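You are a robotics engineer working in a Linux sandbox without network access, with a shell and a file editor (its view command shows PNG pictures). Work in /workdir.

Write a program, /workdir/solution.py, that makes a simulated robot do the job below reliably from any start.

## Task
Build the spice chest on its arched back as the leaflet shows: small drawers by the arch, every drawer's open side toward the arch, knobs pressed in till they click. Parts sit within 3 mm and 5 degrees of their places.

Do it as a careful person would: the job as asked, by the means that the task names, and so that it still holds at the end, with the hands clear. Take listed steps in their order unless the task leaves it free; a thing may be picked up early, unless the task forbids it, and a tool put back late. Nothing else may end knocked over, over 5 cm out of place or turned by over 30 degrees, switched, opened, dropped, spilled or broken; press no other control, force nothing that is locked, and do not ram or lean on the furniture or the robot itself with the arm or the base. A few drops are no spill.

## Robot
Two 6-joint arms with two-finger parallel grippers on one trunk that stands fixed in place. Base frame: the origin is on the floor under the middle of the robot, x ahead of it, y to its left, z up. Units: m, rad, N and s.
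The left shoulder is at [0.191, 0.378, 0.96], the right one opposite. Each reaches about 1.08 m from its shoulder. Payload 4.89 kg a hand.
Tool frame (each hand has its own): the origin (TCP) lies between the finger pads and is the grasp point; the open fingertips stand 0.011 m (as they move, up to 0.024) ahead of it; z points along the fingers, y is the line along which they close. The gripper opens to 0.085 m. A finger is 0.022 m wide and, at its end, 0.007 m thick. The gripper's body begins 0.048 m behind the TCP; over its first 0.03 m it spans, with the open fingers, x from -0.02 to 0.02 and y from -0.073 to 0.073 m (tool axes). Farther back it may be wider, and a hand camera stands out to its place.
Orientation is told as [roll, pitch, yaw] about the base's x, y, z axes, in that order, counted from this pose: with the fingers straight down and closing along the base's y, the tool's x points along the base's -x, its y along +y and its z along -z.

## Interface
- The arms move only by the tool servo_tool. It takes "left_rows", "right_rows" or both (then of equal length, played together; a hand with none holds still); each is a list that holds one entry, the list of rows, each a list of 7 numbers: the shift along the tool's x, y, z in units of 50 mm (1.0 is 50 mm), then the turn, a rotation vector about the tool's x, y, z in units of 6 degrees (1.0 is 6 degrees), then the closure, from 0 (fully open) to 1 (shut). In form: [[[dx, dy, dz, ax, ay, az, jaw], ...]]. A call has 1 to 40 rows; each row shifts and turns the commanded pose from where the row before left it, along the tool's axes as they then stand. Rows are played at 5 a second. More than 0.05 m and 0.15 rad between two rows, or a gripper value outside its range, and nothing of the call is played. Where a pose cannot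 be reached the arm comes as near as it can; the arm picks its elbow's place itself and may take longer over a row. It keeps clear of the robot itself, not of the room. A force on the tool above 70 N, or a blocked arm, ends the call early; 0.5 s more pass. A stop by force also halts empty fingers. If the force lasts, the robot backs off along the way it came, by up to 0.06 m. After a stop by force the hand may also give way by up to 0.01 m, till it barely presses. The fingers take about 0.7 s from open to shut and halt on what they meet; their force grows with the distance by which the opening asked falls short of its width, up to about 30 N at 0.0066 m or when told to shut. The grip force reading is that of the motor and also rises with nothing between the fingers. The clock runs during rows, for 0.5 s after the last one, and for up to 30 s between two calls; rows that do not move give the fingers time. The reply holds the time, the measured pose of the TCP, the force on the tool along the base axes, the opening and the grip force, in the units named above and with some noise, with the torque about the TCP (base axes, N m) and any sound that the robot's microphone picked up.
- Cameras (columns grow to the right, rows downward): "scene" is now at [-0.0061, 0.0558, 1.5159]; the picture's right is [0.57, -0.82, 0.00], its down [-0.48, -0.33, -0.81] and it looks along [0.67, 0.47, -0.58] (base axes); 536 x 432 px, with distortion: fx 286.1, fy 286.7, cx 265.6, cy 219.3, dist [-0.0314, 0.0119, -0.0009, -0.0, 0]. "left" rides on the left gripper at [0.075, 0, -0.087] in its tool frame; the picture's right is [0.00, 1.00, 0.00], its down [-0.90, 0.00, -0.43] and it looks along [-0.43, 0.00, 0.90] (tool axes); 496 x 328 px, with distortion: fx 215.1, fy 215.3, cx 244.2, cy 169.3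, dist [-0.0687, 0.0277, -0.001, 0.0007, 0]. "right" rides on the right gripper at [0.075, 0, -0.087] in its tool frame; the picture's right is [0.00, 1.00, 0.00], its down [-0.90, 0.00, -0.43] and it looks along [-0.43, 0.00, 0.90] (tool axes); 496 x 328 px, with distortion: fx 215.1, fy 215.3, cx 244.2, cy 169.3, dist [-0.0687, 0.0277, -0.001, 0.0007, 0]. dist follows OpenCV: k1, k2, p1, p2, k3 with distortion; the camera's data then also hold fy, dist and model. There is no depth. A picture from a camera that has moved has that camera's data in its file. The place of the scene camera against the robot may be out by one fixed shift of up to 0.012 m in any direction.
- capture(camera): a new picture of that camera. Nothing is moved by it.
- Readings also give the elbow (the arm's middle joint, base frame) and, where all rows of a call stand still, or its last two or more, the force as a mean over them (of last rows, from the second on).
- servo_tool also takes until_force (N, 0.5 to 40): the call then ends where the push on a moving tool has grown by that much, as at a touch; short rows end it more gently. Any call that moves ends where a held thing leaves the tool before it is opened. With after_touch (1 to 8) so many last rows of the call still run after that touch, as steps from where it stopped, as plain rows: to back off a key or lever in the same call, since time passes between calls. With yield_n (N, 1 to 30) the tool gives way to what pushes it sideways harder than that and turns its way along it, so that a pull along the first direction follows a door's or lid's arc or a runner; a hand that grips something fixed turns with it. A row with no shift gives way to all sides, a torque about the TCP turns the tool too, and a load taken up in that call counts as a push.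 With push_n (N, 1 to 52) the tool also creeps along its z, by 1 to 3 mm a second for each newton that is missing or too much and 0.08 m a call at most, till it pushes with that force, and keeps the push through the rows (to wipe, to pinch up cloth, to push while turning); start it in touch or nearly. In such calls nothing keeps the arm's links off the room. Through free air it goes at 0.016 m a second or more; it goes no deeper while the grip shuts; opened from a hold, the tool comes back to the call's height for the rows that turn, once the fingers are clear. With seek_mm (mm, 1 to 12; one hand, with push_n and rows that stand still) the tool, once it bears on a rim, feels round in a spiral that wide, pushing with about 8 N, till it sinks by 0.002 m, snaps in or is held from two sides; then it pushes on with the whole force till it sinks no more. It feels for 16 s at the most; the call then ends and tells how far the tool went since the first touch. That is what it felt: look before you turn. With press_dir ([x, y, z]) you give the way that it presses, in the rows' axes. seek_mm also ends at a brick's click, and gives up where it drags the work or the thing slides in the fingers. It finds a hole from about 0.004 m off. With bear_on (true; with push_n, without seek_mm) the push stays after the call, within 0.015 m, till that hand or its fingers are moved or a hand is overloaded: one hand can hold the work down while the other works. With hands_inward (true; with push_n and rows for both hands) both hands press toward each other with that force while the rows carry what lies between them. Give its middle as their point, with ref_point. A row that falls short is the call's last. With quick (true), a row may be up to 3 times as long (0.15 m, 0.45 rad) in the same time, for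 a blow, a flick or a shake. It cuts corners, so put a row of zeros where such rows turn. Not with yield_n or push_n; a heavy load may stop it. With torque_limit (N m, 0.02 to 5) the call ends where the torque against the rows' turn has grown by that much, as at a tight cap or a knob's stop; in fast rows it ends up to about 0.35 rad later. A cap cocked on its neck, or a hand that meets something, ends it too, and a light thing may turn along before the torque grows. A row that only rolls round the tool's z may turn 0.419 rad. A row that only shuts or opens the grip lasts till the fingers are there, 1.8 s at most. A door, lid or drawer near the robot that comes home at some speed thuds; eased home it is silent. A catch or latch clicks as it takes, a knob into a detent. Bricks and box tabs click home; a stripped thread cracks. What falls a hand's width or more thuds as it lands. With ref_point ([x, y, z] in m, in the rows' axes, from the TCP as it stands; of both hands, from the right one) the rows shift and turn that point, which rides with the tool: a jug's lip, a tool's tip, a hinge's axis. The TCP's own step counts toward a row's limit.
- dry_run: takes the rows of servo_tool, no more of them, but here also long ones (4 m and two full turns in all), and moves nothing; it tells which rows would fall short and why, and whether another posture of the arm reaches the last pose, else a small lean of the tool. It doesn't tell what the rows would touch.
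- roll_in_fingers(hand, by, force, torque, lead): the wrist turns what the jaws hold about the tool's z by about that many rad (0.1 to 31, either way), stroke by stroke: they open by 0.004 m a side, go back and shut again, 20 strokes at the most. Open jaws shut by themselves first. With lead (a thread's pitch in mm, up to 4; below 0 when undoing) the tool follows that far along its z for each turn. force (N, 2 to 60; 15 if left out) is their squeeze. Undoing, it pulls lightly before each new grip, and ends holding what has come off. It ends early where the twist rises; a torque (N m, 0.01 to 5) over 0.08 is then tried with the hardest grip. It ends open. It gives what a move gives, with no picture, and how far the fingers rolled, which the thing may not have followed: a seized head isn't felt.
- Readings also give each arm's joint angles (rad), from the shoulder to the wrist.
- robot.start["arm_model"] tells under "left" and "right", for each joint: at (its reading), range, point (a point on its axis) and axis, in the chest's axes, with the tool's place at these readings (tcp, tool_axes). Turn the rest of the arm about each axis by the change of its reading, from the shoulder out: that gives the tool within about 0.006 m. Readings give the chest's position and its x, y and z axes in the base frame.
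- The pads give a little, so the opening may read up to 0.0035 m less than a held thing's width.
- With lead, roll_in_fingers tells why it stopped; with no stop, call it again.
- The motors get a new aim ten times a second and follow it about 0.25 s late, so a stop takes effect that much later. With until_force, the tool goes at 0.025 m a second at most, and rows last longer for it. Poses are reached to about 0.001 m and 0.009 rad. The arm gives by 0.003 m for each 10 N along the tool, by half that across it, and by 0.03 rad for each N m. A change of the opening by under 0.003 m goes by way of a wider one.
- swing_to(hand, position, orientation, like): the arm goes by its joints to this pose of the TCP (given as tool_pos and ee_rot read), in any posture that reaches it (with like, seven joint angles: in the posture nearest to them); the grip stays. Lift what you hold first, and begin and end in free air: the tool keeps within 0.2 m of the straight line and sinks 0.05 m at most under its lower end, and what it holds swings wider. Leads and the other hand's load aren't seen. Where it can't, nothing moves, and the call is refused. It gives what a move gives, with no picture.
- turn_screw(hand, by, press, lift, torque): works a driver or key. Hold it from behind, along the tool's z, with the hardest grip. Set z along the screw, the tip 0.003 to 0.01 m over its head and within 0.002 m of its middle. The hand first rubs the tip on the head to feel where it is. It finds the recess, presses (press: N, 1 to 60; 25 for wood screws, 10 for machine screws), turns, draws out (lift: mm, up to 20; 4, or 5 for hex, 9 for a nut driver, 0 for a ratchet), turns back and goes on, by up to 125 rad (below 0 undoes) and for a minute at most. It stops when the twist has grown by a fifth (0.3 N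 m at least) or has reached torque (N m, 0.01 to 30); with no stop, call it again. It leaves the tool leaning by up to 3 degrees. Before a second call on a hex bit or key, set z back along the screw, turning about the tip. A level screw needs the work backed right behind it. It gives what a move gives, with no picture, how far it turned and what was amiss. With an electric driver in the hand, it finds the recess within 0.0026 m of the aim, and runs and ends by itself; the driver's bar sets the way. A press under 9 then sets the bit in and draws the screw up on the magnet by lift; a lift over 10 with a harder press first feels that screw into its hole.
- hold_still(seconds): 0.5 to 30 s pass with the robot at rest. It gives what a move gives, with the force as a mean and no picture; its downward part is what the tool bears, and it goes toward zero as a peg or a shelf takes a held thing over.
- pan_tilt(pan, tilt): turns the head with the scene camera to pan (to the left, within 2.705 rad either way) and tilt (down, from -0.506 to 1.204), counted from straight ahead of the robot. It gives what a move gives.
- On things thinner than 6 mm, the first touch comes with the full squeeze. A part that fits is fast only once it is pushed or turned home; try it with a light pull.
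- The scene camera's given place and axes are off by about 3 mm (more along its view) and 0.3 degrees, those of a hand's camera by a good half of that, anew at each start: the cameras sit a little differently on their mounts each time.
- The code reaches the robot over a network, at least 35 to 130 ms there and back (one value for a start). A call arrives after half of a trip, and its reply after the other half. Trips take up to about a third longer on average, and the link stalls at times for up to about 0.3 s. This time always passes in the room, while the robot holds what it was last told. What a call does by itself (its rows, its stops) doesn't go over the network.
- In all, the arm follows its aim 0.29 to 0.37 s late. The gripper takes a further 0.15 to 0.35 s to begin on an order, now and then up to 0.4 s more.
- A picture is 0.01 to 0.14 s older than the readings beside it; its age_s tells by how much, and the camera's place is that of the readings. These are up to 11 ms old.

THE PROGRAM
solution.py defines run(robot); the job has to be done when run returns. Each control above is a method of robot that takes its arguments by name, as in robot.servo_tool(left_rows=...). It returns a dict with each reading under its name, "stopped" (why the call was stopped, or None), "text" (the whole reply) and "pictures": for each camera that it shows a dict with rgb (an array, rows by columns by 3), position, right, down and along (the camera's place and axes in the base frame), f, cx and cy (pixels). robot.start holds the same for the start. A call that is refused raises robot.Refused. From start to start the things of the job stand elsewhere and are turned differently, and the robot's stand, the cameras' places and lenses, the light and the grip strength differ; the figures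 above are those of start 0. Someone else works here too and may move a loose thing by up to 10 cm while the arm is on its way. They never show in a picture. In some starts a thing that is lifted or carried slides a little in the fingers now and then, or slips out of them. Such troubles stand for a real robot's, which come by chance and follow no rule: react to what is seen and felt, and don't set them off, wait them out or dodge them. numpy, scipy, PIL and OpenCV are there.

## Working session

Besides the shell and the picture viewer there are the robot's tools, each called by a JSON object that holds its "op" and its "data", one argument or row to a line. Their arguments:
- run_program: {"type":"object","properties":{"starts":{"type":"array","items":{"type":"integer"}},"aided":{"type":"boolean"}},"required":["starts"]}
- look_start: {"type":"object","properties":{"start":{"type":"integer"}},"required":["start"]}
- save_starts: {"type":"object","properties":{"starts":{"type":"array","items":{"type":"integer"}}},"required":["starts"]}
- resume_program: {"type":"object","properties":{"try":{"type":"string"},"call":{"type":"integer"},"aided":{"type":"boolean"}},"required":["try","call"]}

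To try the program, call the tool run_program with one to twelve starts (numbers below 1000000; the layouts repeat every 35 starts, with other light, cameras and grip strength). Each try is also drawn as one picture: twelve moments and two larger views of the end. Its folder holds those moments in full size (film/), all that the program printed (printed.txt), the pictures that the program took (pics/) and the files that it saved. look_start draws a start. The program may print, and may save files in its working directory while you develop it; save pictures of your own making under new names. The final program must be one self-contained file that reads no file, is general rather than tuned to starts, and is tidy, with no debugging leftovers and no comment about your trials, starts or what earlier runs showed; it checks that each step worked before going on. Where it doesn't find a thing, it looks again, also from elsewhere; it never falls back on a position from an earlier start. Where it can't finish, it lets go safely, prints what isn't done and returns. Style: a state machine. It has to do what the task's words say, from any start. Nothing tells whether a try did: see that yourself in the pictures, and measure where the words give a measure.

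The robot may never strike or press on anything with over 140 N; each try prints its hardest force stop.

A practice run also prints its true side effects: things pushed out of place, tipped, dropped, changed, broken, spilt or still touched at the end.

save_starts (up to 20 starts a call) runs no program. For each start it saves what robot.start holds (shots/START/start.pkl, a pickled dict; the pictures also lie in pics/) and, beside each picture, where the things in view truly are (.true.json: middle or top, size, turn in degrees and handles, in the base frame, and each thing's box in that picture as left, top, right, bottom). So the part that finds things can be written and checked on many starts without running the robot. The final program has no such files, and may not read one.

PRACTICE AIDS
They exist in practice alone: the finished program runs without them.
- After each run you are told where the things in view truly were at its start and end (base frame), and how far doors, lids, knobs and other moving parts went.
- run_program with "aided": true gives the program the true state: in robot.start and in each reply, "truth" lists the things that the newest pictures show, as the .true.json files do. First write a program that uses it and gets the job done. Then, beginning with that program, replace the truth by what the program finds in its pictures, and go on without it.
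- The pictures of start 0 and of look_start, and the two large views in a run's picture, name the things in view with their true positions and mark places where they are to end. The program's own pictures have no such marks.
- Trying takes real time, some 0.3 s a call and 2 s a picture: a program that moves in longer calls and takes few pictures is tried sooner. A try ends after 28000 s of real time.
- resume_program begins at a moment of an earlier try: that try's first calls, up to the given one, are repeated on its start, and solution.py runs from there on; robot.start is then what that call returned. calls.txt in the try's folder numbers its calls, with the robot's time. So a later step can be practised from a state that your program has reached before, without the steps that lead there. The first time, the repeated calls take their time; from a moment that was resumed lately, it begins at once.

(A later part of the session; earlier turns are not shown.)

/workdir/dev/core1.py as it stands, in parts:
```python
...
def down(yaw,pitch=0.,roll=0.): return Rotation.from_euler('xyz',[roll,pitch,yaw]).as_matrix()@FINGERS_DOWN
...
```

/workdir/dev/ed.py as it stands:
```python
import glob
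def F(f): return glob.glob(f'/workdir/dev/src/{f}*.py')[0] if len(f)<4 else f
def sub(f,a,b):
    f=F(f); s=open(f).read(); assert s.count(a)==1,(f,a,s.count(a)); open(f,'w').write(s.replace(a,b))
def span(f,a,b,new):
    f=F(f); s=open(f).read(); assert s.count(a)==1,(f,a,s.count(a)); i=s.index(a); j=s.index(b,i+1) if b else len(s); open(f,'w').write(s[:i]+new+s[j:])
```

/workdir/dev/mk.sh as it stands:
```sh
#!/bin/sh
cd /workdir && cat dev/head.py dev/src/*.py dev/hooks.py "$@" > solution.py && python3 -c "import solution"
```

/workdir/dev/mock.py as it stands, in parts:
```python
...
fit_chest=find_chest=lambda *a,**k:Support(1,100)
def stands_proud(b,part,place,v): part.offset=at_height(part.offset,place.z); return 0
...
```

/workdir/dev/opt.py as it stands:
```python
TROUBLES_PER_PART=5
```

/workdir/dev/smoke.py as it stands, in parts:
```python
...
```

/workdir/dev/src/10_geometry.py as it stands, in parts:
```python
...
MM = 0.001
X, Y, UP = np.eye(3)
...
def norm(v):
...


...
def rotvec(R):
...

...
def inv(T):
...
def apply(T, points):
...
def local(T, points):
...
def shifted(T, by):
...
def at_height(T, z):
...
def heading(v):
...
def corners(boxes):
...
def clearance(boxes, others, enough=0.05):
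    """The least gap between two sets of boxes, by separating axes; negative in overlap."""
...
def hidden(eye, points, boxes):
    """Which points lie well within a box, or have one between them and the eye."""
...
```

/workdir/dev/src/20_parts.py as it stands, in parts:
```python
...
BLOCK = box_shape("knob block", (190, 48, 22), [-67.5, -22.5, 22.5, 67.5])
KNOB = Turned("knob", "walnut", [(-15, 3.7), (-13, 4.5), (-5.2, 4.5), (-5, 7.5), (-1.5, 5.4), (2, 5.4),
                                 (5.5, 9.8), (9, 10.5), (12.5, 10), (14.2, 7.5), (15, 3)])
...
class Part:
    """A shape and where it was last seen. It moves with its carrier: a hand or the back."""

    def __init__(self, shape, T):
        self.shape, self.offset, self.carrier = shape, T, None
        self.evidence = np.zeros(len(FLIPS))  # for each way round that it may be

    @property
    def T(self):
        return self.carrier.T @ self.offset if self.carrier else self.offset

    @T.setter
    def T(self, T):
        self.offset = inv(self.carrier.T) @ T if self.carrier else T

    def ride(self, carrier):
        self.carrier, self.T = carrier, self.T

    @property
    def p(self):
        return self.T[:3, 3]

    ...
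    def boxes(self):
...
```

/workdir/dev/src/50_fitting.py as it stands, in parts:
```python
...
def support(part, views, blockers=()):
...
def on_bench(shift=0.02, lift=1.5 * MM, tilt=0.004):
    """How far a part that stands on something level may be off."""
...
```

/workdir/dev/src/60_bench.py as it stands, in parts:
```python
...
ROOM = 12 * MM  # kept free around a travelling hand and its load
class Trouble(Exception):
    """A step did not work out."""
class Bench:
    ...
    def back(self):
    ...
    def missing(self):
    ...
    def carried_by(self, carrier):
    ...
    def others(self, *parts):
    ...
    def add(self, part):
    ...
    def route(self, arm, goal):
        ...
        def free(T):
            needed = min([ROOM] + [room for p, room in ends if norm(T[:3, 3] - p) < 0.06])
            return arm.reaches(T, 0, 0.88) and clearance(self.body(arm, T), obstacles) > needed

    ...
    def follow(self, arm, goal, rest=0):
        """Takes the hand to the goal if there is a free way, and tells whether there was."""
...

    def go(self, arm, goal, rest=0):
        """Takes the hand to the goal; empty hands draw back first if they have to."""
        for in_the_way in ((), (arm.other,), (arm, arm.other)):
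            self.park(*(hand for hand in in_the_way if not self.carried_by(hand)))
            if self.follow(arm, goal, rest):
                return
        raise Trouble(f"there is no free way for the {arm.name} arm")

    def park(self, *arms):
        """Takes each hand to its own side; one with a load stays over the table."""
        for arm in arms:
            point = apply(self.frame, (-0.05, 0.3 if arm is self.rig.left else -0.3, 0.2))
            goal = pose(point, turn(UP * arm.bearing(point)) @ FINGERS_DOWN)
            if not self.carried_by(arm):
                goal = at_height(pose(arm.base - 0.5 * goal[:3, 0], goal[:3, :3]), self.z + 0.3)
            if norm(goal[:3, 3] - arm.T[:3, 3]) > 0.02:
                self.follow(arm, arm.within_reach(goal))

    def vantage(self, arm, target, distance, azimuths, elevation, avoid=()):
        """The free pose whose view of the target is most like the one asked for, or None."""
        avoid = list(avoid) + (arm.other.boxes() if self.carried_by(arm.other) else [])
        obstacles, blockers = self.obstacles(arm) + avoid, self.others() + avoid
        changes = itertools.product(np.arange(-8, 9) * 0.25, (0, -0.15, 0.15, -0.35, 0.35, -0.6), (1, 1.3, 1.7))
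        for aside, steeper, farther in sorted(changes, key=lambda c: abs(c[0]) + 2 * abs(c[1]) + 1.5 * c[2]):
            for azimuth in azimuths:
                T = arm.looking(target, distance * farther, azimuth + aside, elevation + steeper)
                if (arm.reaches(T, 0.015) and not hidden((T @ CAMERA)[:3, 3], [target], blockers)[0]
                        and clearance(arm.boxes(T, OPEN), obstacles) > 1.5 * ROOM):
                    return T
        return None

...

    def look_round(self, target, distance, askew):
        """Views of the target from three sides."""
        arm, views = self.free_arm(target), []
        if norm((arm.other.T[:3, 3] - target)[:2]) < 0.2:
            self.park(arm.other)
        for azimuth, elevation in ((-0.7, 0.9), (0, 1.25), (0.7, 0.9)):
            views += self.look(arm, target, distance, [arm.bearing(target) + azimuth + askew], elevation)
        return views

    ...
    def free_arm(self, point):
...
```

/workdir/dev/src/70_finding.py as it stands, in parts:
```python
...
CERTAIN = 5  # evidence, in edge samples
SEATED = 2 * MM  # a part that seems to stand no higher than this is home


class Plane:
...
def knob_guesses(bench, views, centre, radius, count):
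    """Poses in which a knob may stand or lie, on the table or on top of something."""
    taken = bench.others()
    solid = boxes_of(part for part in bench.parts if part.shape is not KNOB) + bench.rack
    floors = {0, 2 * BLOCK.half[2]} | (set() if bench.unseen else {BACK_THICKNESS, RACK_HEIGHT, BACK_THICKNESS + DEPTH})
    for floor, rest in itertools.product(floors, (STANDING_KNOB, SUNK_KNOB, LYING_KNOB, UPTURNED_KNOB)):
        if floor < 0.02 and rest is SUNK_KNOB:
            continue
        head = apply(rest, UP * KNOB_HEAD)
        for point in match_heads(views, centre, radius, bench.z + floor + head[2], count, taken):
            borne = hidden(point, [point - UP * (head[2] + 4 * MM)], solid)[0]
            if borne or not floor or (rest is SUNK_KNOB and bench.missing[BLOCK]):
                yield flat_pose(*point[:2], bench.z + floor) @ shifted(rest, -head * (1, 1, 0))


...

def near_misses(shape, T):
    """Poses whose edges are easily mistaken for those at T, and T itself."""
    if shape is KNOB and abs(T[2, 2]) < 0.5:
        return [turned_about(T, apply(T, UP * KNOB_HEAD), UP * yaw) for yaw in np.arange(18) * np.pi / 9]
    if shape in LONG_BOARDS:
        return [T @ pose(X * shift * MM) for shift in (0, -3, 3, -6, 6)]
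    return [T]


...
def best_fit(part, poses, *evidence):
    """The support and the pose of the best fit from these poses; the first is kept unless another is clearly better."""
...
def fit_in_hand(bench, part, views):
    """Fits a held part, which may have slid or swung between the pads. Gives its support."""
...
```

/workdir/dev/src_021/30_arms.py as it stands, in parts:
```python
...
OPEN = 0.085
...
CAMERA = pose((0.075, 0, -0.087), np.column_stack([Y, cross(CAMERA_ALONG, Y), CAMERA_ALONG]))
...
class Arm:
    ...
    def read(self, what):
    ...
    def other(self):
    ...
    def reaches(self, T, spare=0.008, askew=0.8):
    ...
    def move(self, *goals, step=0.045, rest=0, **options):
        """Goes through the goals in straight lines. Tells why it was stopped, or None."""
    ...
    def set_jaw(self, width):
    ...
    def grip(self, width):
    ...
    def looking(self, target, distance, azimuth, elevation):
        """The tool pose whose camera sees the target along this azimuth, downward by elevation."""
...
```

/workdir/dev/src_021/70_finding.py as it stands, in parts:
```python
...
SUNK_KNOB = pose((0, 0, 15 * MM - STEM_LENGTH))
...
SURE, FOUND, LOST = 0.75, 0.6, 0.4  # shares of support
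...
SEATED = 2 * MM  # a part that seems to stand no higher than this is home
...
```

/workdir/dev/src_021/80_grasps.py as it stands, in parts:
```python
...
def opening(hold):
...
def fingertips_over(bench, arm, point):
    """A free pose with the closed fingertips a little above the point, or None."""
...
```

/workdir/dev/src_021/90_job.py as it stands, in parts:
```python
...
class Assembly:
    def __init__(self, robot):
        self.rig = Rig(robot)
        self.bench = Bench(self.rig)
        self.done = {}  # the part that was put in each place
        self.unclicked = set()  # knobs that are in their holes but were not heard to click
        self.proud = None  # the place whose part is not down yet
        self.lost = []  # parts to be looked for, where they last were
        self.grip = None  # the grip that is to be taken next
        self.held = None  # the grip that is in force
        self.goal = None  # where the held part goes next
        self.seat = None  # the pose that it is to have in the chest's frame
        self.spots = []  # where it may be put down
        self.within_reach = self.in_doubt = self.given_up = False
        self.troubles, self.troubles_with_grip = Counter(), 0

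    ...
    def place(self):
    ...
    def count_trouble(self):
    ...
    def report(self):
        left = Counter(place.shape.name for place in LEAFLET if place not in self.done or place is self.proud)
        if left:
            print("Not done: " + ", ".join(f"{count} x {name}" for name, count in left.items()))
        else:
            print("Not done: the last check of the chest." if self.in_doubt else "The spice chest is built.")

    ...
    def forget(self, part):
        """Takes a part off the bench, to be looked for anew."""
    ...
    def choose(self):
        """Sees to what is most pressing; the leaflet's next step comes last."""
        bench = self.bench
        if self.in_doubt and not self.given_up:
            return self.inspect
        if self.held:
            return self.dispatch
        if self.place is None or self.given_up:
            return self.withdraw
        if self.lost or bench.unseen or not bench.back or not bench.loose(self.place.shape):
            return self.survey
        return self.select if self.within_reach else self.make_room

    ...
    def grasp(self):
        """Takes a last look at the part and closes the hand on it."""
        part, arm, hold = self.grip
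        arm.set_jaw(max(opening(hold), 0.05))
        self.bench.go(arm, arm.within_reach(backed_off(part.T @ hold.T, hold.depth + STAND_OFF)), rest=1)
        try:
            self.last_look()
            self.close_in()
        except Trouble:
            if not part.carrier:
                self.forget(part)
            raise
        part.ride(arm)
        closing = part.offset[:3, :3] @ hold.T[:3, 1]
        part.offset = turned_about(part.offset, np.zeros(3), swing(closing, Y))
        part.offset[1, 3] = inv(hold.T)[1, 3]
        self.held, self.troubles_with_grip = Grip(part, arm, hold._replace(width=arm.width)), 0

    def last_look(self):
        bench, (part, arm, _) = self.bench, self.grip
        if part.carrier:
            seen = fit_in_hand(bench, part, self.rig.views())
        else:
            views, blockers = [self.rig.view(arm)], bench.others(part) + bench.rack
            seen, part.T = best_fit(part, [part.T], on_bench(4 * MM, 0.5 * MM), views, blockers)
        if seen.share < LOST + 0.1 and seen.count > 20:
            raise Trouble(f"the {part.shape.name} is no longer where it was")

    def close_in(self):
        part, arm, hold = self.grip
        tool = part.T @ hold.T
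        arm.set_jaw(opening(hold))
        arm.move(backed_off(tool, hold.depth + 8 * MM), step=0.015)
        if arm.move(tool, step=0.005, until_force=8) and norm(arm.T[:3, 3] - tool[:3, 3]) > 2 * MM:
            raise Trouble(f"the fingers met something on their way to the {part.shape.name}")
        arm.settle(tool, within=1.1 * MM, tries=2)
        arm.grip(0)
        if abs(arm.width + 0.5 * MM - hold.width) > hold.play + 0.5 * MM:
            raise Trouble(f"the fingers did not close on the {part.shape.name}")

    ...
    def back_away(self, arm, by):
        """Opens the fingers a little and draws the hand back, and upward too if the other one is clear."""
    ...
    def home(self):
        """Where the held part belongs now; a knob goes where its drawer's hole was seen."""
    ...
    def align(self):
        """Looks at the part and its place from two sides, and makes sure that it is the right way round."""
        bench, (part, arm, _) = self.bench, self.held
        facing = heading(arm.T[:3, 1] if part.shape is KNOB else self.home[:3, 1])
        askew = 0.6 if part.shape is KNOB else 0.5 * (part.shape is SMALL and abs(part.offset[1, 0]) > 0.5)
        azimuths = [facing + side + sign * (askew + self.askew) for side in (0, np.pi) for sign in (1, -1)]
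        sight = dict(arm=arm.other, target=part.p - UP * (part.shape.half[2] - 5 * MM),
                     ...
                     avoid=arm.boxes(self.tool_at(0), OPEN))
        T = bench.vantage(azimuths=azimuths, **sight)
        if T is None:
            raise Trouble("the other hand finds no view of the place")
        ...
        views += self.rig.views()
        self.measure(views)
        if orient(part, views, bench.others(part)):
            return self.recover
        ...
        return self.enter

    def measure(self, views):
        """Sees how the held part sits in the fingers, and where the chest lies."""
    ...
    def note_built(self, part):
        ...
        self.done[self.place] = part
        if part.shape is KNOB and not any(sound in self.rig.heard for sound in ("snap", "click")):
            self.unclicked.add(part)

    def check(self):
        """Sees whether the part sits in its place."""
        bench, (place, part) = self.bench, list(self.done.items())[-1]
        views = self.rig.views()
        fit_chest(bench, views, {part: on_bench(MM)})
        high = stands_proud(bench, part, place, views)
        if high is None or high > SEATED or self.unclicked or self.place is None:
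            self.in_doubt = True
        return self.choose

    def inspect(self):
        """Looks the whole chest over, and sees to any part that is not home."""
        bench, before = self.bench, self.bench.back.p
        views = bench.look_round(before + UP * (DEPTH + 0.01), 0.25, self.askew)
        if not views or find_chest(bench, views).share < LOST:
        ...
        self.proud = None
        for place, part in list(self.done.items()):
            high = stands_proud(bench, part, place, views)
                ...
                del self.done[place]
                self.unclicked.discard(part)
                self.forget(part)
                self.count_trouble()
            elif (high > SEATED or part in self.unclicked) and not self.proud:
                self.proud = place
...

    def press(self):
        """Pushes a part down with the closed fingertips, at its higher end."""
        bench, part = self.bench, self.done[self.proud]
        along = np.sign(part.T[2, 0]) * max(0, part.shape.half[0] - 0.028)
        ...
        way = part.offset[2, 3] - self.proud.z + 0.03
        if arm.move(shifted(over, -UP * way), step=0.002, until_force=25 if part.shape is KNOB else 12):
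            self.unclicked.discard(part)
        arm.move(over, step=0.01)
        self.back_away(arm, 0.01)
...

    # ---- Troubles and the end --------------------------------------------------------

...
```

```bash
cd /workdir && grep -h "sits" runs/021_*/log.txt | awk '{print $2, $3}' | sort | awk '{k=$1; if($2=="None") n[k]++; c[k]++} END{for(k in c) print k, c[k], n[k]+0}'; grep -h "sits" runs/021_*/log.txt | grep None | head -20; grep -h "sits divider" runs/021_*/log.txt | sed 's/.*sup //' | sort -n | head -8; grep -h "sits shelf" runs/021_*/log.txt | sed 's/.*sup //' | sort -n | head -4; grep -h "sits knob" runs/021_*/log.txt | sed 's/.*sup //' | sort -n | head -4;  grep -h "sits small" runs/021_*/log.txt | sed 's/.*sup //' | sort -n | head -4; grep -A8 ">> press" runs/021_start6/log.txt | head -40 | cut -c1-200
```

```text
side 52 0
divider 38 0
small 57 0
shelf 24 0
plain 25 0
grooved 24 0
wide 19 0
knob 50 0
0.52 183 chest 0.70
0.54 202 chest 0.75
0.55 184 chest 0.70
0.59 82 chest 0.76
0.60 189 chest 0.73
0.62 189 chest 0.70
0.63 80 chest 0.71
0.64 159 chest 0.68
0.58 541 chest 0.70
0.65 466 chest 0.67
0.65 484 chest 0.69
0.67 437 chest 0.69
0.59 50 chest 0.62
0.65 74 chest 0.63
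0.66 38 chest 0.65
0.66 68 chest 0.69
0.58 280 chest 0.70
0.63 243 chest 0.73
0.67 206 chest 0.70
0.67 246 chest 0.74
>> press knob cpu19
  #354 t601.5 r847 Lx2 [0.6878,-0.0614,0.9777] [0.0,-0.424,0.503] F[-0.13,-0.11,-0.07] w0.0   
  #355 t604.0 r850 Lx9 [0.7544,-0.0766,0.8584] [0.004,0.002,-0.622] F[0.7,0.9,-0.3] w0.0   
  #356 t607.3 r856 Lx16 [0.7548,-0.0765,0.8427] [0.002,0.0,-0.622] F[-1.0,0.9,1.1] w0.0 {'until_force': 12} stopped in row 14 (left hand): the force on the tool changed by as much as was asked; the co
  #357 t608.4 r860 Lx2 [0.7531,-0.0769,0.8599] [0.002,0.002,-0.622] F[0.1,0.0,-0.4] w0.0   
  #358 t609.9 r861 Lx2 [0.7531,-0.0769,0.8602] [0.002,0.0,-0.622] F[-0.03,0.08,0.01] w0.0126   
  #359 t611.5 r863 Lx4 [0.7533,-0.0778,0.8949] [0.002,0.0,-0.622] F[0.4,0.0,0.1] w0.0126   
>> choose knob cpu19
>> inspect knob cpu19
--
>> press knob cpu21
  #366 t622.9 r880 Lx2 [0.6845,-0.023,0.9773] [-0.002,-0.426,-0.292] F[0.09,0.19,-0.05] w0.0002   
  #367 t624.5 r882 Lx4 [0.7544,-0.0751,0.8603] [0.002,-0.002,-0.621] F[-0.2,0.9,0.6] w0.0002   
  #368 t628.0 r890 Lx17 [0.7528,-0.0775,0.8427] [-0.002,0.003,-0.62] F[-1.2,0.5,0.6] w0.0002 {'until_force': 12} stopped in row 15 (left hand): the force on the tool changed by as much as was asked; t
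  #369 t629.1 r892 Lx2 [0.754,-0.0755,0.8597] [0.002,-0.002,-0.62] F[-0.5,-1.0,0.4] w0.0002   
  #370 t630.6 r893 Lx2 [0.754,-0.0756,0.8597] [0.002,-0.002,-0.62] F[0.02,0.05,0.0] w0.0129   
  #371 t632.1 r895 Lx4 [0.754,-0.0762,0.8946] [0.002,-0.003,-0.62] F[0.0,-0.9,0.3] w0.0129   
>> choose knob cpu21
>> inspect knob cpu21
--
>> press knob cpu24
  #378 t643.5 r912 Lx2 [0.681,-0.0433,0.9764] [-0.003,-0.426,0.1] F[-0.13,-0.2,0.04] w0.0003   
  #379 t645.6 r915 Lx7 [0.7547,-0.0751,0.8621] [0.002,0.0,-0.621] F[-0.2,0.2,0.4] w0.0003   
  #380 t649.3 r923 Lx18 [0.7555,-0.0754,0.8427] [0.002,-0.001,-0.62] F[0.3,-0.4,0.5] w0.0003 {'until_force': 12} stopped in row 16 (left hand): the force on the tool changed by as much as was asked; t
  #381 t650.4 r925 Lx2 [0.7537,-0.0762,0.8608] [0.002,-0.001,-0.62] F[-1.2,-0.4,-0.4] w0.0003   
  #382 t652.0 r927 Lx2 [0.7537,-0.0762,0.861] [0.002,-0.001,-0.62] F[0.06,0.0,0.09] w0.0126   
  #383 t653.5 r929 Lx4 [0.754,-0.0751,0.896] [0.002,-0.002,-0.62] F[0.1,-0.9,0.1] w0.0126   
>> choose knob cpu24
>> inspect knob cpu24
--
>> press knob cpu27
  #390 t664.8 r948 Lx2 [0.6885,-0.0627,0.9761] [0.005,-0.426,0.497] F[0.08,-0.15,-0.04] w0.0002   
  #391 t667.3 r951 Lx9 [0.7545,-0.0737,0.8625] [-0.002,-0.002,-0.621] F[-1.2,-0.4,-0.5] w0.0002   
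  #392 t671.2 r958 Lx18 [0.7552,-0.0772,0.8428] [-0.002,-0.002,-0.62] F[-0.4,0.5,0.8] w0.0002 {'until_force': 12} stopped in row 16 (left hand): the force on the tool changed by as much as was asked; 
  #393 t672.5 r961 Lx3 [0.7553,-0.0758,0.8618] [0.007,0.002,-0.619] F[-0.1,0.2,1.5] w0.0002   
  #394 t674.0 r963 Lx2 [0.7554,-0.0749,0.8621] [0.007,0.002,-0.619] F[-0.02,0.07,0.09] w0.0129   
  #395 t675.5 r964 Lx4 [0.7553,-0.0748,0.8976] [0.007,0.002,-0.619] F[0.6,-0.3,-0.1] w0.0129   
>> choose knob cpu27
>> inspect knob cpu27
--
```

```bash
cd /workdir && cat dev/hooks.py dev/head.py; cat dev/off.py; cat dev/full.py
```

```text
# ---- dev hooks
import pickle, time, os
_T0=time.time()
def log(*a):
    with np.printoptions(precision=2,suppress=True,linewidth=200):
        with open('log.txt','a') as f: print(*a,file=f)
class Spy:
    def __init__(s,robot):
        s._r=robot; s.start=robot.start; s.Refused=robot.Refused; s.n=0; s.last={k:v for k,v in robot.start.items() if k!='pictures'}; s.rig=None
        pickle.dump(s.last,open('first.pkl','wb'))
    def __getattr__(s,name):
        f=getattr(s._r,name)
        def call(**k):
            try: l=f(**k)
            except s.Refused as e: log('  REFUSED',name,e); raise
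            s.n+=1
            if name=='capture':
                p=dict(l['pictures'][k['camera']]); rgb=p.pop('rgb'); cv2.imwrite(f'c{s.n:03d}.png',np.asarray(rgb)[...,::-1])
                pickle.dump({'camera':k['camera'],'picture':p,'last':s.last,'truth':l.get('truth'),'mounts':[a.mount for a in s.rig.arms],'state':dev_state()},open(f'c{s.n:03d}.pkl','wb'))
                log(f'  #{s.n} capture',k['camera'])
            elif 't' in l:
                s.last={a:b for a,b in l.items() if a not in('pictures','truth')}
                opt={a:b for a,b in k.items() if not a.endswith('_rows')}
                extra={a:b for a,b in l.items() if not a.startswith(('left_','right_','chest','head','left j','right j','stopped')) and a not in('t','text','pictures','truth')}
                o=''
                for h in('left','right'):
                    if h+'_rows' in k: o+=f" {h[0].upper()}x{len(k[h+'_rows'][0])} {l[h+'_tool_pos']} {l[h+'_ee_rot']} F{l.get(h+'_mean force',l[h+'_force'])} w{l[h+'_gripper_width']}"
                log(f"  #{s.n} t{l['t']} r{time.time()-_T0:.0f}"+('' if name=='servo_tool' else name)+o.replace(', ',','),opt or '',(l['stopped'] or '')[:110],extra or '')
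            return l
        return call
_JOB=[]
def dev_state():
    return _JOB[0].dev_state() if _JOB else None
_init=Rig.__init__
def _rig_init(self,robot):
    _init(self,robot)
    if isinstance(robot,Spy): robot.rig=self
Rig.__init__=_rig_init
def show(T): return '(%.1f %.1f %.1f) yaw %.2f tilt %.2f'%(*(T[:3,3]*1e3),np.degrees(heading(T[:3,0])),np.degrees(angle_between(T[:3,2],UP)))
def dev6(A,B):
    D=inv(A)@B; return '[%.1f %.1f %.1f]mm [%.0f %.0f %.0f]mrad'%(*(D[:3,3]*1e3),*(rotvec(D)*1e3))
_binit=Bench.__init__
def _bench_init(self,rig):
    _binit(self,rig); _JOB[:]=[self]
Bench.__init__=_bench_init
Bench.dev_state=lambda s:{'frame':s.frame,'fixtures':(s.rack,s.outline,s.unseen),'parts':[(p.shape.name,p.T,'back' if isinstance(p.carrier,Part) else p.carrier and p.carrier.name) for p in s.parts]}
def resume_bench(robot,run,n):
    d=pickle.load(open(f'/workdir/runs/{run}/c{n:03d}.pkl','rb')); first=pickle.load(open(f'/workdir/runs/{run}/first.pkl','rb'))
    robot.start={**first,**d['last'],**robot.start}
    robot=Spy(robot); rig=Rig(robot); rig.left.mount,rig.right.mount=d['mounts']
    SH={s.name:s for s in BOARDS+DRAWERS+(BACK,BLOCK,KNOB)}
    now=rig.readings; rig.readings=d['last']
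    b=Bench(rig); st=d['state']; b.frame=st['frame']
    if isinstance(st['fixtures'],tuple): b.rack,b.outline,b.unseen=st['fixtures']
    b.parts=[Part(SH[n],T) for n,T,c in st['parts']]
    for p,(n,T,c) in zip(b.parts,st['parts']):
        if c: p.ride(b.back if c=='back' else getattr(rig,c))
    rig.readings=now
    for a in rig.arms: a.set_jaw(0 if b.carried_by(a) else a.width)
    return b
import os
os.environ['OPENBLAS_NUM_THREADS']='1'
"""offline helpers: load program modules and saved views"""
import glob,pickle,time,sys,os
os.environ['OPENBLAS_NUM_THREADS']='1'
for f in sorted(glob.glob('/workdir/dev/src/*.py')): exec(compile(open(f).read(),f,'exec'))
np.set_printoptions(precision=2,suppress=True,linewidth=170)
def log(*a): print(*a)
class Fake:
    Refused=Exception
def rundir(run): return glob.glob(f'/workdir/runs/*{run}')[-1]
def open_run(run):
    r=Fake(); r.start=pickle.load(open(rundir(run)+'/first.pkl','rb')); rig=Rig(r); rig.dir=rundir(run); return rig
def caps(rig): return [int(os.path.basename(f)[1:-4]) for f in sorted(glob.glob(rig.dir+'/c[0-9]*.pkl'))]
def getview(rig,n,mounts=True):
    d=pickle.load(open(f'{rig.dir}/c{n:03d}.pkl','rb')); p=d['picture']; p['rgb']=cv2.imread(f'{rig.dir}/c{n:03d}.png')[...,::-1].copy()
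    rig.readings=d['last']
    if mounts: rig.left.mount,rig.right.mount=d['mounts']
    v=View(p,getattr(rig,d['camera'],None),rig.left.boxes()+rig.right.boxes()); v.d=d; v.n=n; return v
def overlay(v,parts,sc=2,blockers=(),crop=None,mask=True):
    im=cv2.resize(np.asarray(v.rgb).astype(np.uint8)[...,::-1],None,fx=sc,fy=sc,interpolation=cv2.INTER_CUBIC)
    if mask:
        cs,_=cv2.findContours(cv2.resize(v.free.astype(np.uint8),None,fx=sc,fy=sc,interpolation=0),cv2.RETR_LIST,1); cv2.drawContours(im,cs,-1,(255,0,255),1)
    for p in parts:
        P,uv,n,inw=visible_edges(p,v,boxes_of(parts,p)+list(blockers))
        if not len(P): continue
        o,c=find_edges(v,p.shape.material,uv,n,inw,1.5)
        for u,a,b in zip((uv+.5)*sc-.5,o,c): cv2.circle(im,tuple((u*16).round().astype(int)),12,(0,255,0) if abs(a)<.9 and b>.25 else (255,0,0),-1,cv2.LINE_AA,4)
    if crop is not None:
        c,r=crop; u=((v.project(np.asarray(c))+.5)*sc); im=cv2.getRectSubPix(im,(r,r),tuple(map(float,u)))
    if v.arm: im=im[::-1,::-1].copy()
    cv2.putText(im,str(v.n),(3,14),0,.5,(0,255,255)); return im
def sheet(ims,cols,out='/workdir/v/a.png'):
    H=max(i.shape[0] for i in ims);W=max(i.shape[1] for i in ims)
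    ims=[cv2.copyMakeBorder(i,0,H-i.shape[0],0,W-i.shape[1],0) for i in ims]
    while len(ims)%cols: ims.append(np.zeros_like(ims[0]))
    cv2.imwrite(out,np.vstack([np.hstack(ims[k:k+cols]) for k in range(0,len(ims),cols)]))
def show(T): return '(%.1f %.1f %.1f) yaw %.2f tilt %.2f'%(*(T[:3,3]*1e3),np.degrees(heading(T[:3,0])),np.degrees(angle_between(T[:3,2],UP)))
def dev6(A,B):
    D=inv(A)@B; return '[%.1f %.1f %.1f]mm [%.0f %.0f %.0f]mrad'%(*(D[:3,3]*1e3),*(rotvec(D)*1e3))
SH={s.name:s for s in BOARDS+DRAWERS+(BACK,BLOCK,KNOB)}
def getbench(rig,v):
    b=Bench(rig); st=v.d['state']; b.frame=st['frame']
    if isinstance(st['fixtures'],tuple): b.rack,b.outline,b.unseen=st['fixtures']
    b.parts=[Part(SH[n],T) for n,T,c in st['parts']]
    for p,(n,T,c) in zip(b.parts,st['parts']):
        if c: p.ride(b.back if c=='back' else getattr(rig,c))
    return b
class _U(pickle.Unpickler):
    def persistent_load(s,i): return s.robot if i[0]=='robot' else globals()[i[1]] if i[0]=='cls' else SH[i[1]]
def getjob(path,robot=None):
    u=_U(open(path,'rb')); u.robot=robot or Fake(); return u.load()
exec(open('/workdir/dev/mock.py').read())
for run in sys.argv[1:] or RUNS:
    t0=time.time(); cs=checks(run); job=load(run,cs[0]); seq=play(job,14)
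    print(run,len(job.done),seq,'%.0fs'%(time.time()-t0),job.rig.robot.n)
```

```bash
cd /workdir && cat > /tmp/e.py <<'EOF'
exec(open('dev/ed.py').read())
# route: room grows away from the ends
sub('60','''            needed = min([ROOM] + [room for p, room in ends if norm(T[:3, 3] - p) < 0.06])
''','''            needed = min(ROOM, *(room + 0.3 * max(0, norm(T[:3, 3] - p) - 0.06) for p, room in ends))
''')
span('60','    def go(self, arm, goal, rest=0):','    def park(self','''    def attain(self, arm, goal, rest=0):
        """Like `follow`, but empty hands draw back first if they have to."""
        for in_the_way in ((), (arm.other,), (arm, arm.other)):
            self.park(*(hand for hand in in_the_way if not self.carried_by(hand)))
            if self.follow(arm, goal, rest):
                return True
        return False

    def go(self, arm, goal, rest=0):
        if not self.attain(arm, goal, rest):
            raise Trouble(f"there is no free way for the {arm.name} arm")

''')
span('60','    def vantage(self','    def look_round(','''    def vantages(self, arm, target, distance, azimuths, elevation, avoid=()):
        """Free poses that have the target in view, first those that are most like the one asked for."""
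        avoid = list(avoid) + (arm.other.boxes() if self.carried_by(arm.other) else [])
        obstacles = self.obstacles(arm) + avoid
        blockers = [(T, half) for T, half in self.others() + avoid if (np.abs(local(T, target)) > half).any()]
        changes = itertools.product(np.arange(-8, 9) * 0.25, (0, -0.15, 0.15, -0.35, 0.35, -0.6), (1, 1.3, 1.7))
        for aside, steeper, farther in sorted(changes, key=lambda c: abs(c[0]) + 2 * abs(c[1]) + 1.5 * c[2]):
            for azimuth in azimuths:
                T = arm.looking(target, distance * farther, azimuth + aside, elevation + steeper)
                if (arm.reaches(T, 0.015) and not hidden((T @ CAMERA)[:3, 3], [target], blockers)[0]
                        and clearance(arm.boxes(T, OPEN), obstacles) > 1.5 * ROOM):
                    yield T

    def look(self, arm, *sight, **more):
        """Takes an open hand's camera to a vantage. Gives its view in a list, which may be empty."""
        for T in itertools.islice(self.vantages(arm, *sight, **more), 0, 16, 5):
            arm.set_jaw(OPEN)
            if self.attain(arm, T, rest=1):
                return [self.rig.view(arm)]
        return []

''')
# knob guesses
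sub('70','(rest is SUNK_KNOB and bench.missing[BLOCK])','(rest is SUNK_KNOB and bench.missing[BLOCK] and not bench.unseen)')
sub('70','''    if shape is KNOB and abs(T[2, 2]) < 0.5:
        return [turned''','''    if is_lying_knob(shape, T):
        return [turned''')
sub('70','''def near_misses(shape, T):''','''def is_lying_knob(shape, T):
    return shape is KNOB and abs(T[2, 2]) < 0.5


def near_misses(shape, T):''')
sub('70','''SEATED = 2 * MM  # a part that seems to stand no higher than this is home
''','''SEATED = 2 * MM  # a part that seems to stand no higher than this is home
RISEN = 7 * MM  # more than a bevel can deceive by
''')
# align
span('90','        T = bench.vantage(azimuths=azimuths, **sight)','        self.measure(views)\n        if orient','''        views = bench.look(azimuths=azimuths, **sight)
        if not views:
            raise Trouble("the other hand finds no view of the place")
        vantage = arm.other.T
        views += bench.look(azimuths=heading(views[0].T[:3, 2]) + np.array([1.3, -1.3]), **sight)
        bench.attain(arm.other, vantage, rest=1)
        views.append(self.rig.view(arm))
''')
# hysteresis
sub('90','''        self.unclicked = set()  # knobs that are in their holes but were not heard to click
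''','''        self.seated = set()  # those that were seen, heard or felt to be all the way down
''')
span('90','''        if part.shape is KNOB and not any(sound in self.rig.heard''','    def inspect(self','''
    def check(self):
        """Sees whether the part sits in its place; a knob has to have clicked as well."""
        bench, (place, part) = self.bench, list(self.done.items())[-1]
        views = self.rig.views()
        fit_chest(bench, views, {part: on_bench(MM)})
        high = stands_proud(bench, part, place, views)
        fast = part.shape is not KNOB or any(sound in self.rig.heard for sound in ("snap", "click"))
        if fast and high is not None and high < SEATED and not self.in_doubt:
            self.seated.add(part)
        self.in_doubt = part not in self.seated or self.place is None
        return self.choose

''')
sub('90','''                self.unclicked.discard(part)
                self.forget(part)''','''                self.forget(part)''')
sub('90','elif (high > SEATED or part in self.unclicked) and not self.proud:','elif (high > RISEN or part not in self.seated) and not self.proud:')
sub('90','''        if arm.move(shifted(over, -UP * way), step=0.002, until_force=25 if part.shape is KNOB else 12):
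            self.unclicked.discard(part)
''','''        stopped = arm.move(shifted(over, -UP * way), step=0.002, until_force=25 if part.shape is KNOB else 12)
        felt = local(bench.back.T, corners(arm.boxes()))[:, 2].min() - part.shape.half[2]
        if stopped and felt < self.proud.z + SEATED:
            self.seated.add(part)
            part.offset = at_height(part.offset, self.proud.z)
''')
sub('90','"""Pushes a part down with the closed fingertips, at its higher end."""','"""Pushes a part down with the closed fingertips, at its higher end, and feels how far it goes."""')
# lying knob
sub('90','''        part, arm, hold = self.grip
        arm.set_jaw(max(opening(hold), 0.05))''','''        part, arm, hold = self.grip
        views = self.bench.look_round(part.p, 0.2, self.askew) if is_lying_knob(part.shape, part.T) else []
        arm.set_jaw(max(opening(hold), 0.05))''')
sub('90','            self.last_look()','            self.last_look(views)')
span('90','    def last_look(self):','    def close_in(','''    def last_look(self, views):
        bench, (part, arm, _) = self.bench, self.grip
        moved = False
        if part.carrier:
            seen = fit_in_hand(bench, part, self.rig.views())
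        else:
            before, view, blockers = part.T, self.rig.view(arm), bench.others(part) + bench.rack
            part.T = best_fit(part, [before], on_bench(4 * MM, 0.5 * MM), views + [view], blockers)[1]
            seen = support(part, [view], blockers)
            moved = norm(part.p - before[:3, 3]) > 0.012 or norm(rotvec(inv(before) @ part.T)) > 0.3
        if moved or (seen.share < LOST + 0.1 and seen.count > 20):
            raise Trouble(f"the {part.shape.name} is no longer where it was")

''')
EOF
python3 /tmp/e.py && grep -n "unclicked\|vantage" dev/*.py dev/src/*.py | grep -v "^dev/exp" | head -20; cat dev/mock.py
```

```text
dev/src/60_bench.py:130:    def vantages(self, arm, target, distance, azimuths, elevation, avoid=()):
dev/src/60_bench.py:144:        """Takes an open hand's camera to a vantage. Gives its view in a list, which may be empty."""
dev/src/60_bench.py:145:        for T in itertools.islice(self.vantages(arm, *sight, **more), 0, 16, 5):
dev/src/90_job.py:404:        vantage = arm.other.T
dev/src/90_job.py:406:        bench.attain(arm.other, vantage, rest=1)
"""kinematic mock: runs the state machine from saved benches with perfect perception"""
exec(open('/workdir/dev/off.py').read())
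import traceback,builtins
class Mock:
    class Refused(Exception): pass
    def __init__(s,start): s.start=start; s.r=dict(start); s.n=0
    def servo_tool(s,until_force=None,**k):
        s.n+=1; r=dict(s.r); r['stopped']=None; r['heard']='snap'
        for arm in s.job.rig.arms:
            rows=k.get(arm.name+'_rows')
            if not rows: continue
            T=arm.T
            for row in rows[0]:
                assert norm(np.array(row[:3]))<=1.0001 and norm(np.array(row[3:6]))*ROW_TURN<=.15,row
                T=T@pose(np.array(row[:3])*ROW_SHIFT,turn(np.array(row[3:6])*ROW_TURN))
            g=s.job.held if s.job.held and s.job.held.arm is arm else s.job.grip
            if until_force and s.job.held and s.job.seat is not None and s.state=='slide_home':
                T=shifted(T,UP*max(0,s.job.home[2,3]-(T@g.part.offset)[2,3]))
            r[arm.name+'_tool_pos']=T[:3,3]; r[arm.name+'_ee_rot']=Rotation.from_matrix(T[:3,:3]@FINGERS_DOWN).as_euler('xyz')
            r[arm.name+'_gripper_width']=g.hold.width if rows[0][-1][6]==1 and g and g.arm is arm else OPEN*(1-rows[0][-1][6])
        s.r=r; return r
Rig.view=lambda s,arm=None:None
Assembly.last_look=lambda s:None
Assembly.measure=lambda s,v:None
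def orient(p,*a): p.evidence[0]=99; return False
fit_chest=find_chest=lambda *a,**k:Support(1,100)
def stands_proud(b,part,place,v): part.offset=at_height(part.offset,place.z); return 0
def survey(s):
    for p in s.lost: p.T=s.goal; s.bench.parts.append(p)
    s.lost=[]; return s.choose
Assembly.survey=survey
def load(run,n):
    d=rundir(run); c=pickle.load(open(f'{d}/c{n:03d}.pkl','rb')); m=Mock({**pickle.load(open(d+'/first.pkl','rb')),**c['last']}); job=Assembly(m); m.job=job
    class V: pass
    V.d=c; job.bench=b=getbench(job.rig,V); job.within_reach=True
    for pl in LEAFLET:
        for p in b.built:
            if p.shape is pl.shape and norm(p.offset[:2,3]-(pl.x,pl.y))<.01: job.done[pl]=p; p.offset=at_height(p.offset,pl.z)
    return job
def checks(run):
    """capture numbers just after each part was built"""
    L=open(rundir(run)+'/log.txt').read().split('\n')
    return [int(L[i+1].split()[0][1:]) for i,l in enumerate(L) if l.startswith('>> check')]
def play(job,count=1):
    k=len(job.done); st=job.choose; seq=[]
    steps=0
    while len(job.done)<k+count and steps<40*count and st:
        steps+=1
        if os.environ.get('V'): builtins.print(st.__name__,job.place and job.place.shape.name,'%.0f'%time.process_time(),flush=True)
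        job.rig.robot.state=st.__name__
        if st.__name__ in('hand_over','set_down','draw_near'): seq.append(st.__name__)
        try: st=st()
        except Trouble as t: seq.append(f'!{st.__name__}:{t}'); break
    return seq
RUNS=['018_start%d'%s for s in(1,2,5,15,17,19)]
```

```bash
cd /workdir && cat > /tmp/e.py <<'EOF'
exec(open('dev/ed.py').read())
sub('90','''        self.proud = None  # the place whose part is not down yet
''','')
sub('90','''    @property
    def askew(self):''','''    @property
    def proud(self):
        """The first place whose part is not known to be down."""
        return next((place for place, part in self.done.items() if part not in self.seated), None)

    @property
    def askew(self):''')
sub('90','if place not in self.done or place is self.proud)','if self.done.get(place) not in self.seated)')
sub('90','''        if self.in_doubt and not self.given_up:
            return self.inspect
''','''        if (self.in_doubt or self.proud) and not self.given_up:
            return self.inspect if self.in_doubt else self.press
''')
sub('90','''        self.proud = None
        for place, part''','''        for place, part''')
span('90','            elif (high > RISEN','    def press(','''            elif high > RISEN:
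                self.seated.discard(part)
        self.in_doubt = False
        return self.choose

''')
sub('90','"""Looks the whole chest over, and sees to any part that is not home."""','"""Looks the whole chest over for parts that are not home."""')
span('90','        bench, part = self.bench, self.done[self.proud]','    # ---- Troubles and the end','''        bench, place, part = self.bench, self.proud, self.done[self.proud]
        along = np.sign(part.T[2, 0]) * max(0, part.shape.half[0] - 0.028)
        point = apply(part.T, (along, 0, part.shape.half[2]))
        arm = bench.free_arm(point)
        over = fingertips_over(bench, arm, point)
        self.in_doubt = True
        if over is None:
            raise Trouble(f"the {part.shape.name} cannot be reached to press it")
        arm.grip(0)
        bench.go(arm, over)
        way = part.offset[2, 3] - place.z + 0.03
        stopped = arm.move(shifted(over, -UP * way), step=0.002, until_force=25 if part.shape is KNOB else 12)
        high = local(bench.back.T, corners(arm.boxes()))[:, 2].min() - part.shape.half[2] - place.z
        arm.move(over, step=0.01)
        self.back_away(arm, 0.01)
        if not stopped or high > SEATED:
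            raise Trouble(f"the {part.shape.name} does not go all the way down")
        self.seated.add(part)
        self.in_doubt = part.offset[2, 3] - place.z > RISEN
        part.offset = at_height(part.offset, place.z)
        return self.choose

''')
sub('/workdir/dev/mock.py','Assembly.last_look=lambda s:None','Assembly.last_look=lambda s,v:None')
sub('/workdir/dev/mock.py','job.done[pl]=p; p.offset','job.done[pl]=p; job.seated.add(p); p.offset')
EOF
python3 /tmp/e.py && (timeout 560 python3 dev/full.py 018_start1 018_start2 018_start5 > /tmp/f1.txt 2>&1 & timeout 560 python3 dev/full.py 018_start15 018_start17 018_start19 > /tmp/f2.txt 2>&1; wait; cat /tmp/f1.txt /tmp/f2.txt)
```

```text
Traceback (most recent call last):
  File "/workdir/dev/full.py", line 3, in <module>
    t0=time.time(); cs=checks(run); job=load(run,cs[0]); seq=play(job,14)
                                                             ~~~~^^^^^^^^
  File "<string>", line 52, in play
  File "/workdir/dev/src/90_job.py", line 409, in align
    views += bench.look(azimuths=heading(views[0].T[:3, 2]) + np.array([1.3, -1.3]), **sight)
                                         ^^^^^^^^^^
AttributeError: 'NoneType' object has no attribute 'T'
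Traceback (most recent call last):
  File "/workdir/dev/full.py", line 3, in <module>
    t0=time.time(); cs=checks(run); job=load(run,cs[0]); seq=play(job,14)
                                                             ~~~~^^^^^^^^
  File "<string>", line 52, in play
  File "/workdir/dev/src/90_job.py", line 409, in align
    views += bench.look(azimuths=heading(views[0].T[:3, 2]) + np.array([1.3, -1.3]), **sight)
                                         ^^^^^^^^^^
AttributeError: 'NoneType' object has no attribute 'T'
```

```bash
cd /workdir && cat > /tmp/e.py <<'EOF'
exec(open('dev/ed.py').read())
sub('90','heading(views[0].T[:3, 2])','heading((vantage @ CAMERA)[:3, 2])')
sub('90','''        self.seated.add(part)
        self.in_doubt = part.offset''','''        self.seated.add(part)
        self.count_trouble()
        self.in_doubt = part.offset''')
EOF
python3 /tmp/e.py && (timeout 560 python3 dev/full.py 018_start1 018_start2 018_start5 > /tmp/f1.txt 2>&1 & timeout 560 python3 dev/full.py 018_start15 018_start17 018_start19 > /tmp/f2.txt 2>&1; wait; cat /tmp/f1.txt /tmp/f2.txt)
```

```text
018_start1 15 [] 6s 216
018_start2 15 [] 4s 212
018_start5 15 [] 4s 212
018_start15 13 [] 5s 183
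018_start17 14 [] 4s 197
018_start19 15 [] 4s 210
```

```bash
cd /workdir && sh dev/mk.sh dev/trace.py dev/opt.py && timeout 500 python3 dev/smoke.py runs/018_start1 2>&1 | tail -5; cp -r dev/src dev/src_022
```

```text
018_start1 side90[84 14 70] side90[91 15 76] groo90[57  0 57] shel-90[26  0 26] divi90 divi89 smal-70[140 131   1] wide-98[303 297   0] smal85[125 125   0] knob0 smal-81[118  71  21] knob88 knob1 knob0 knob0
```

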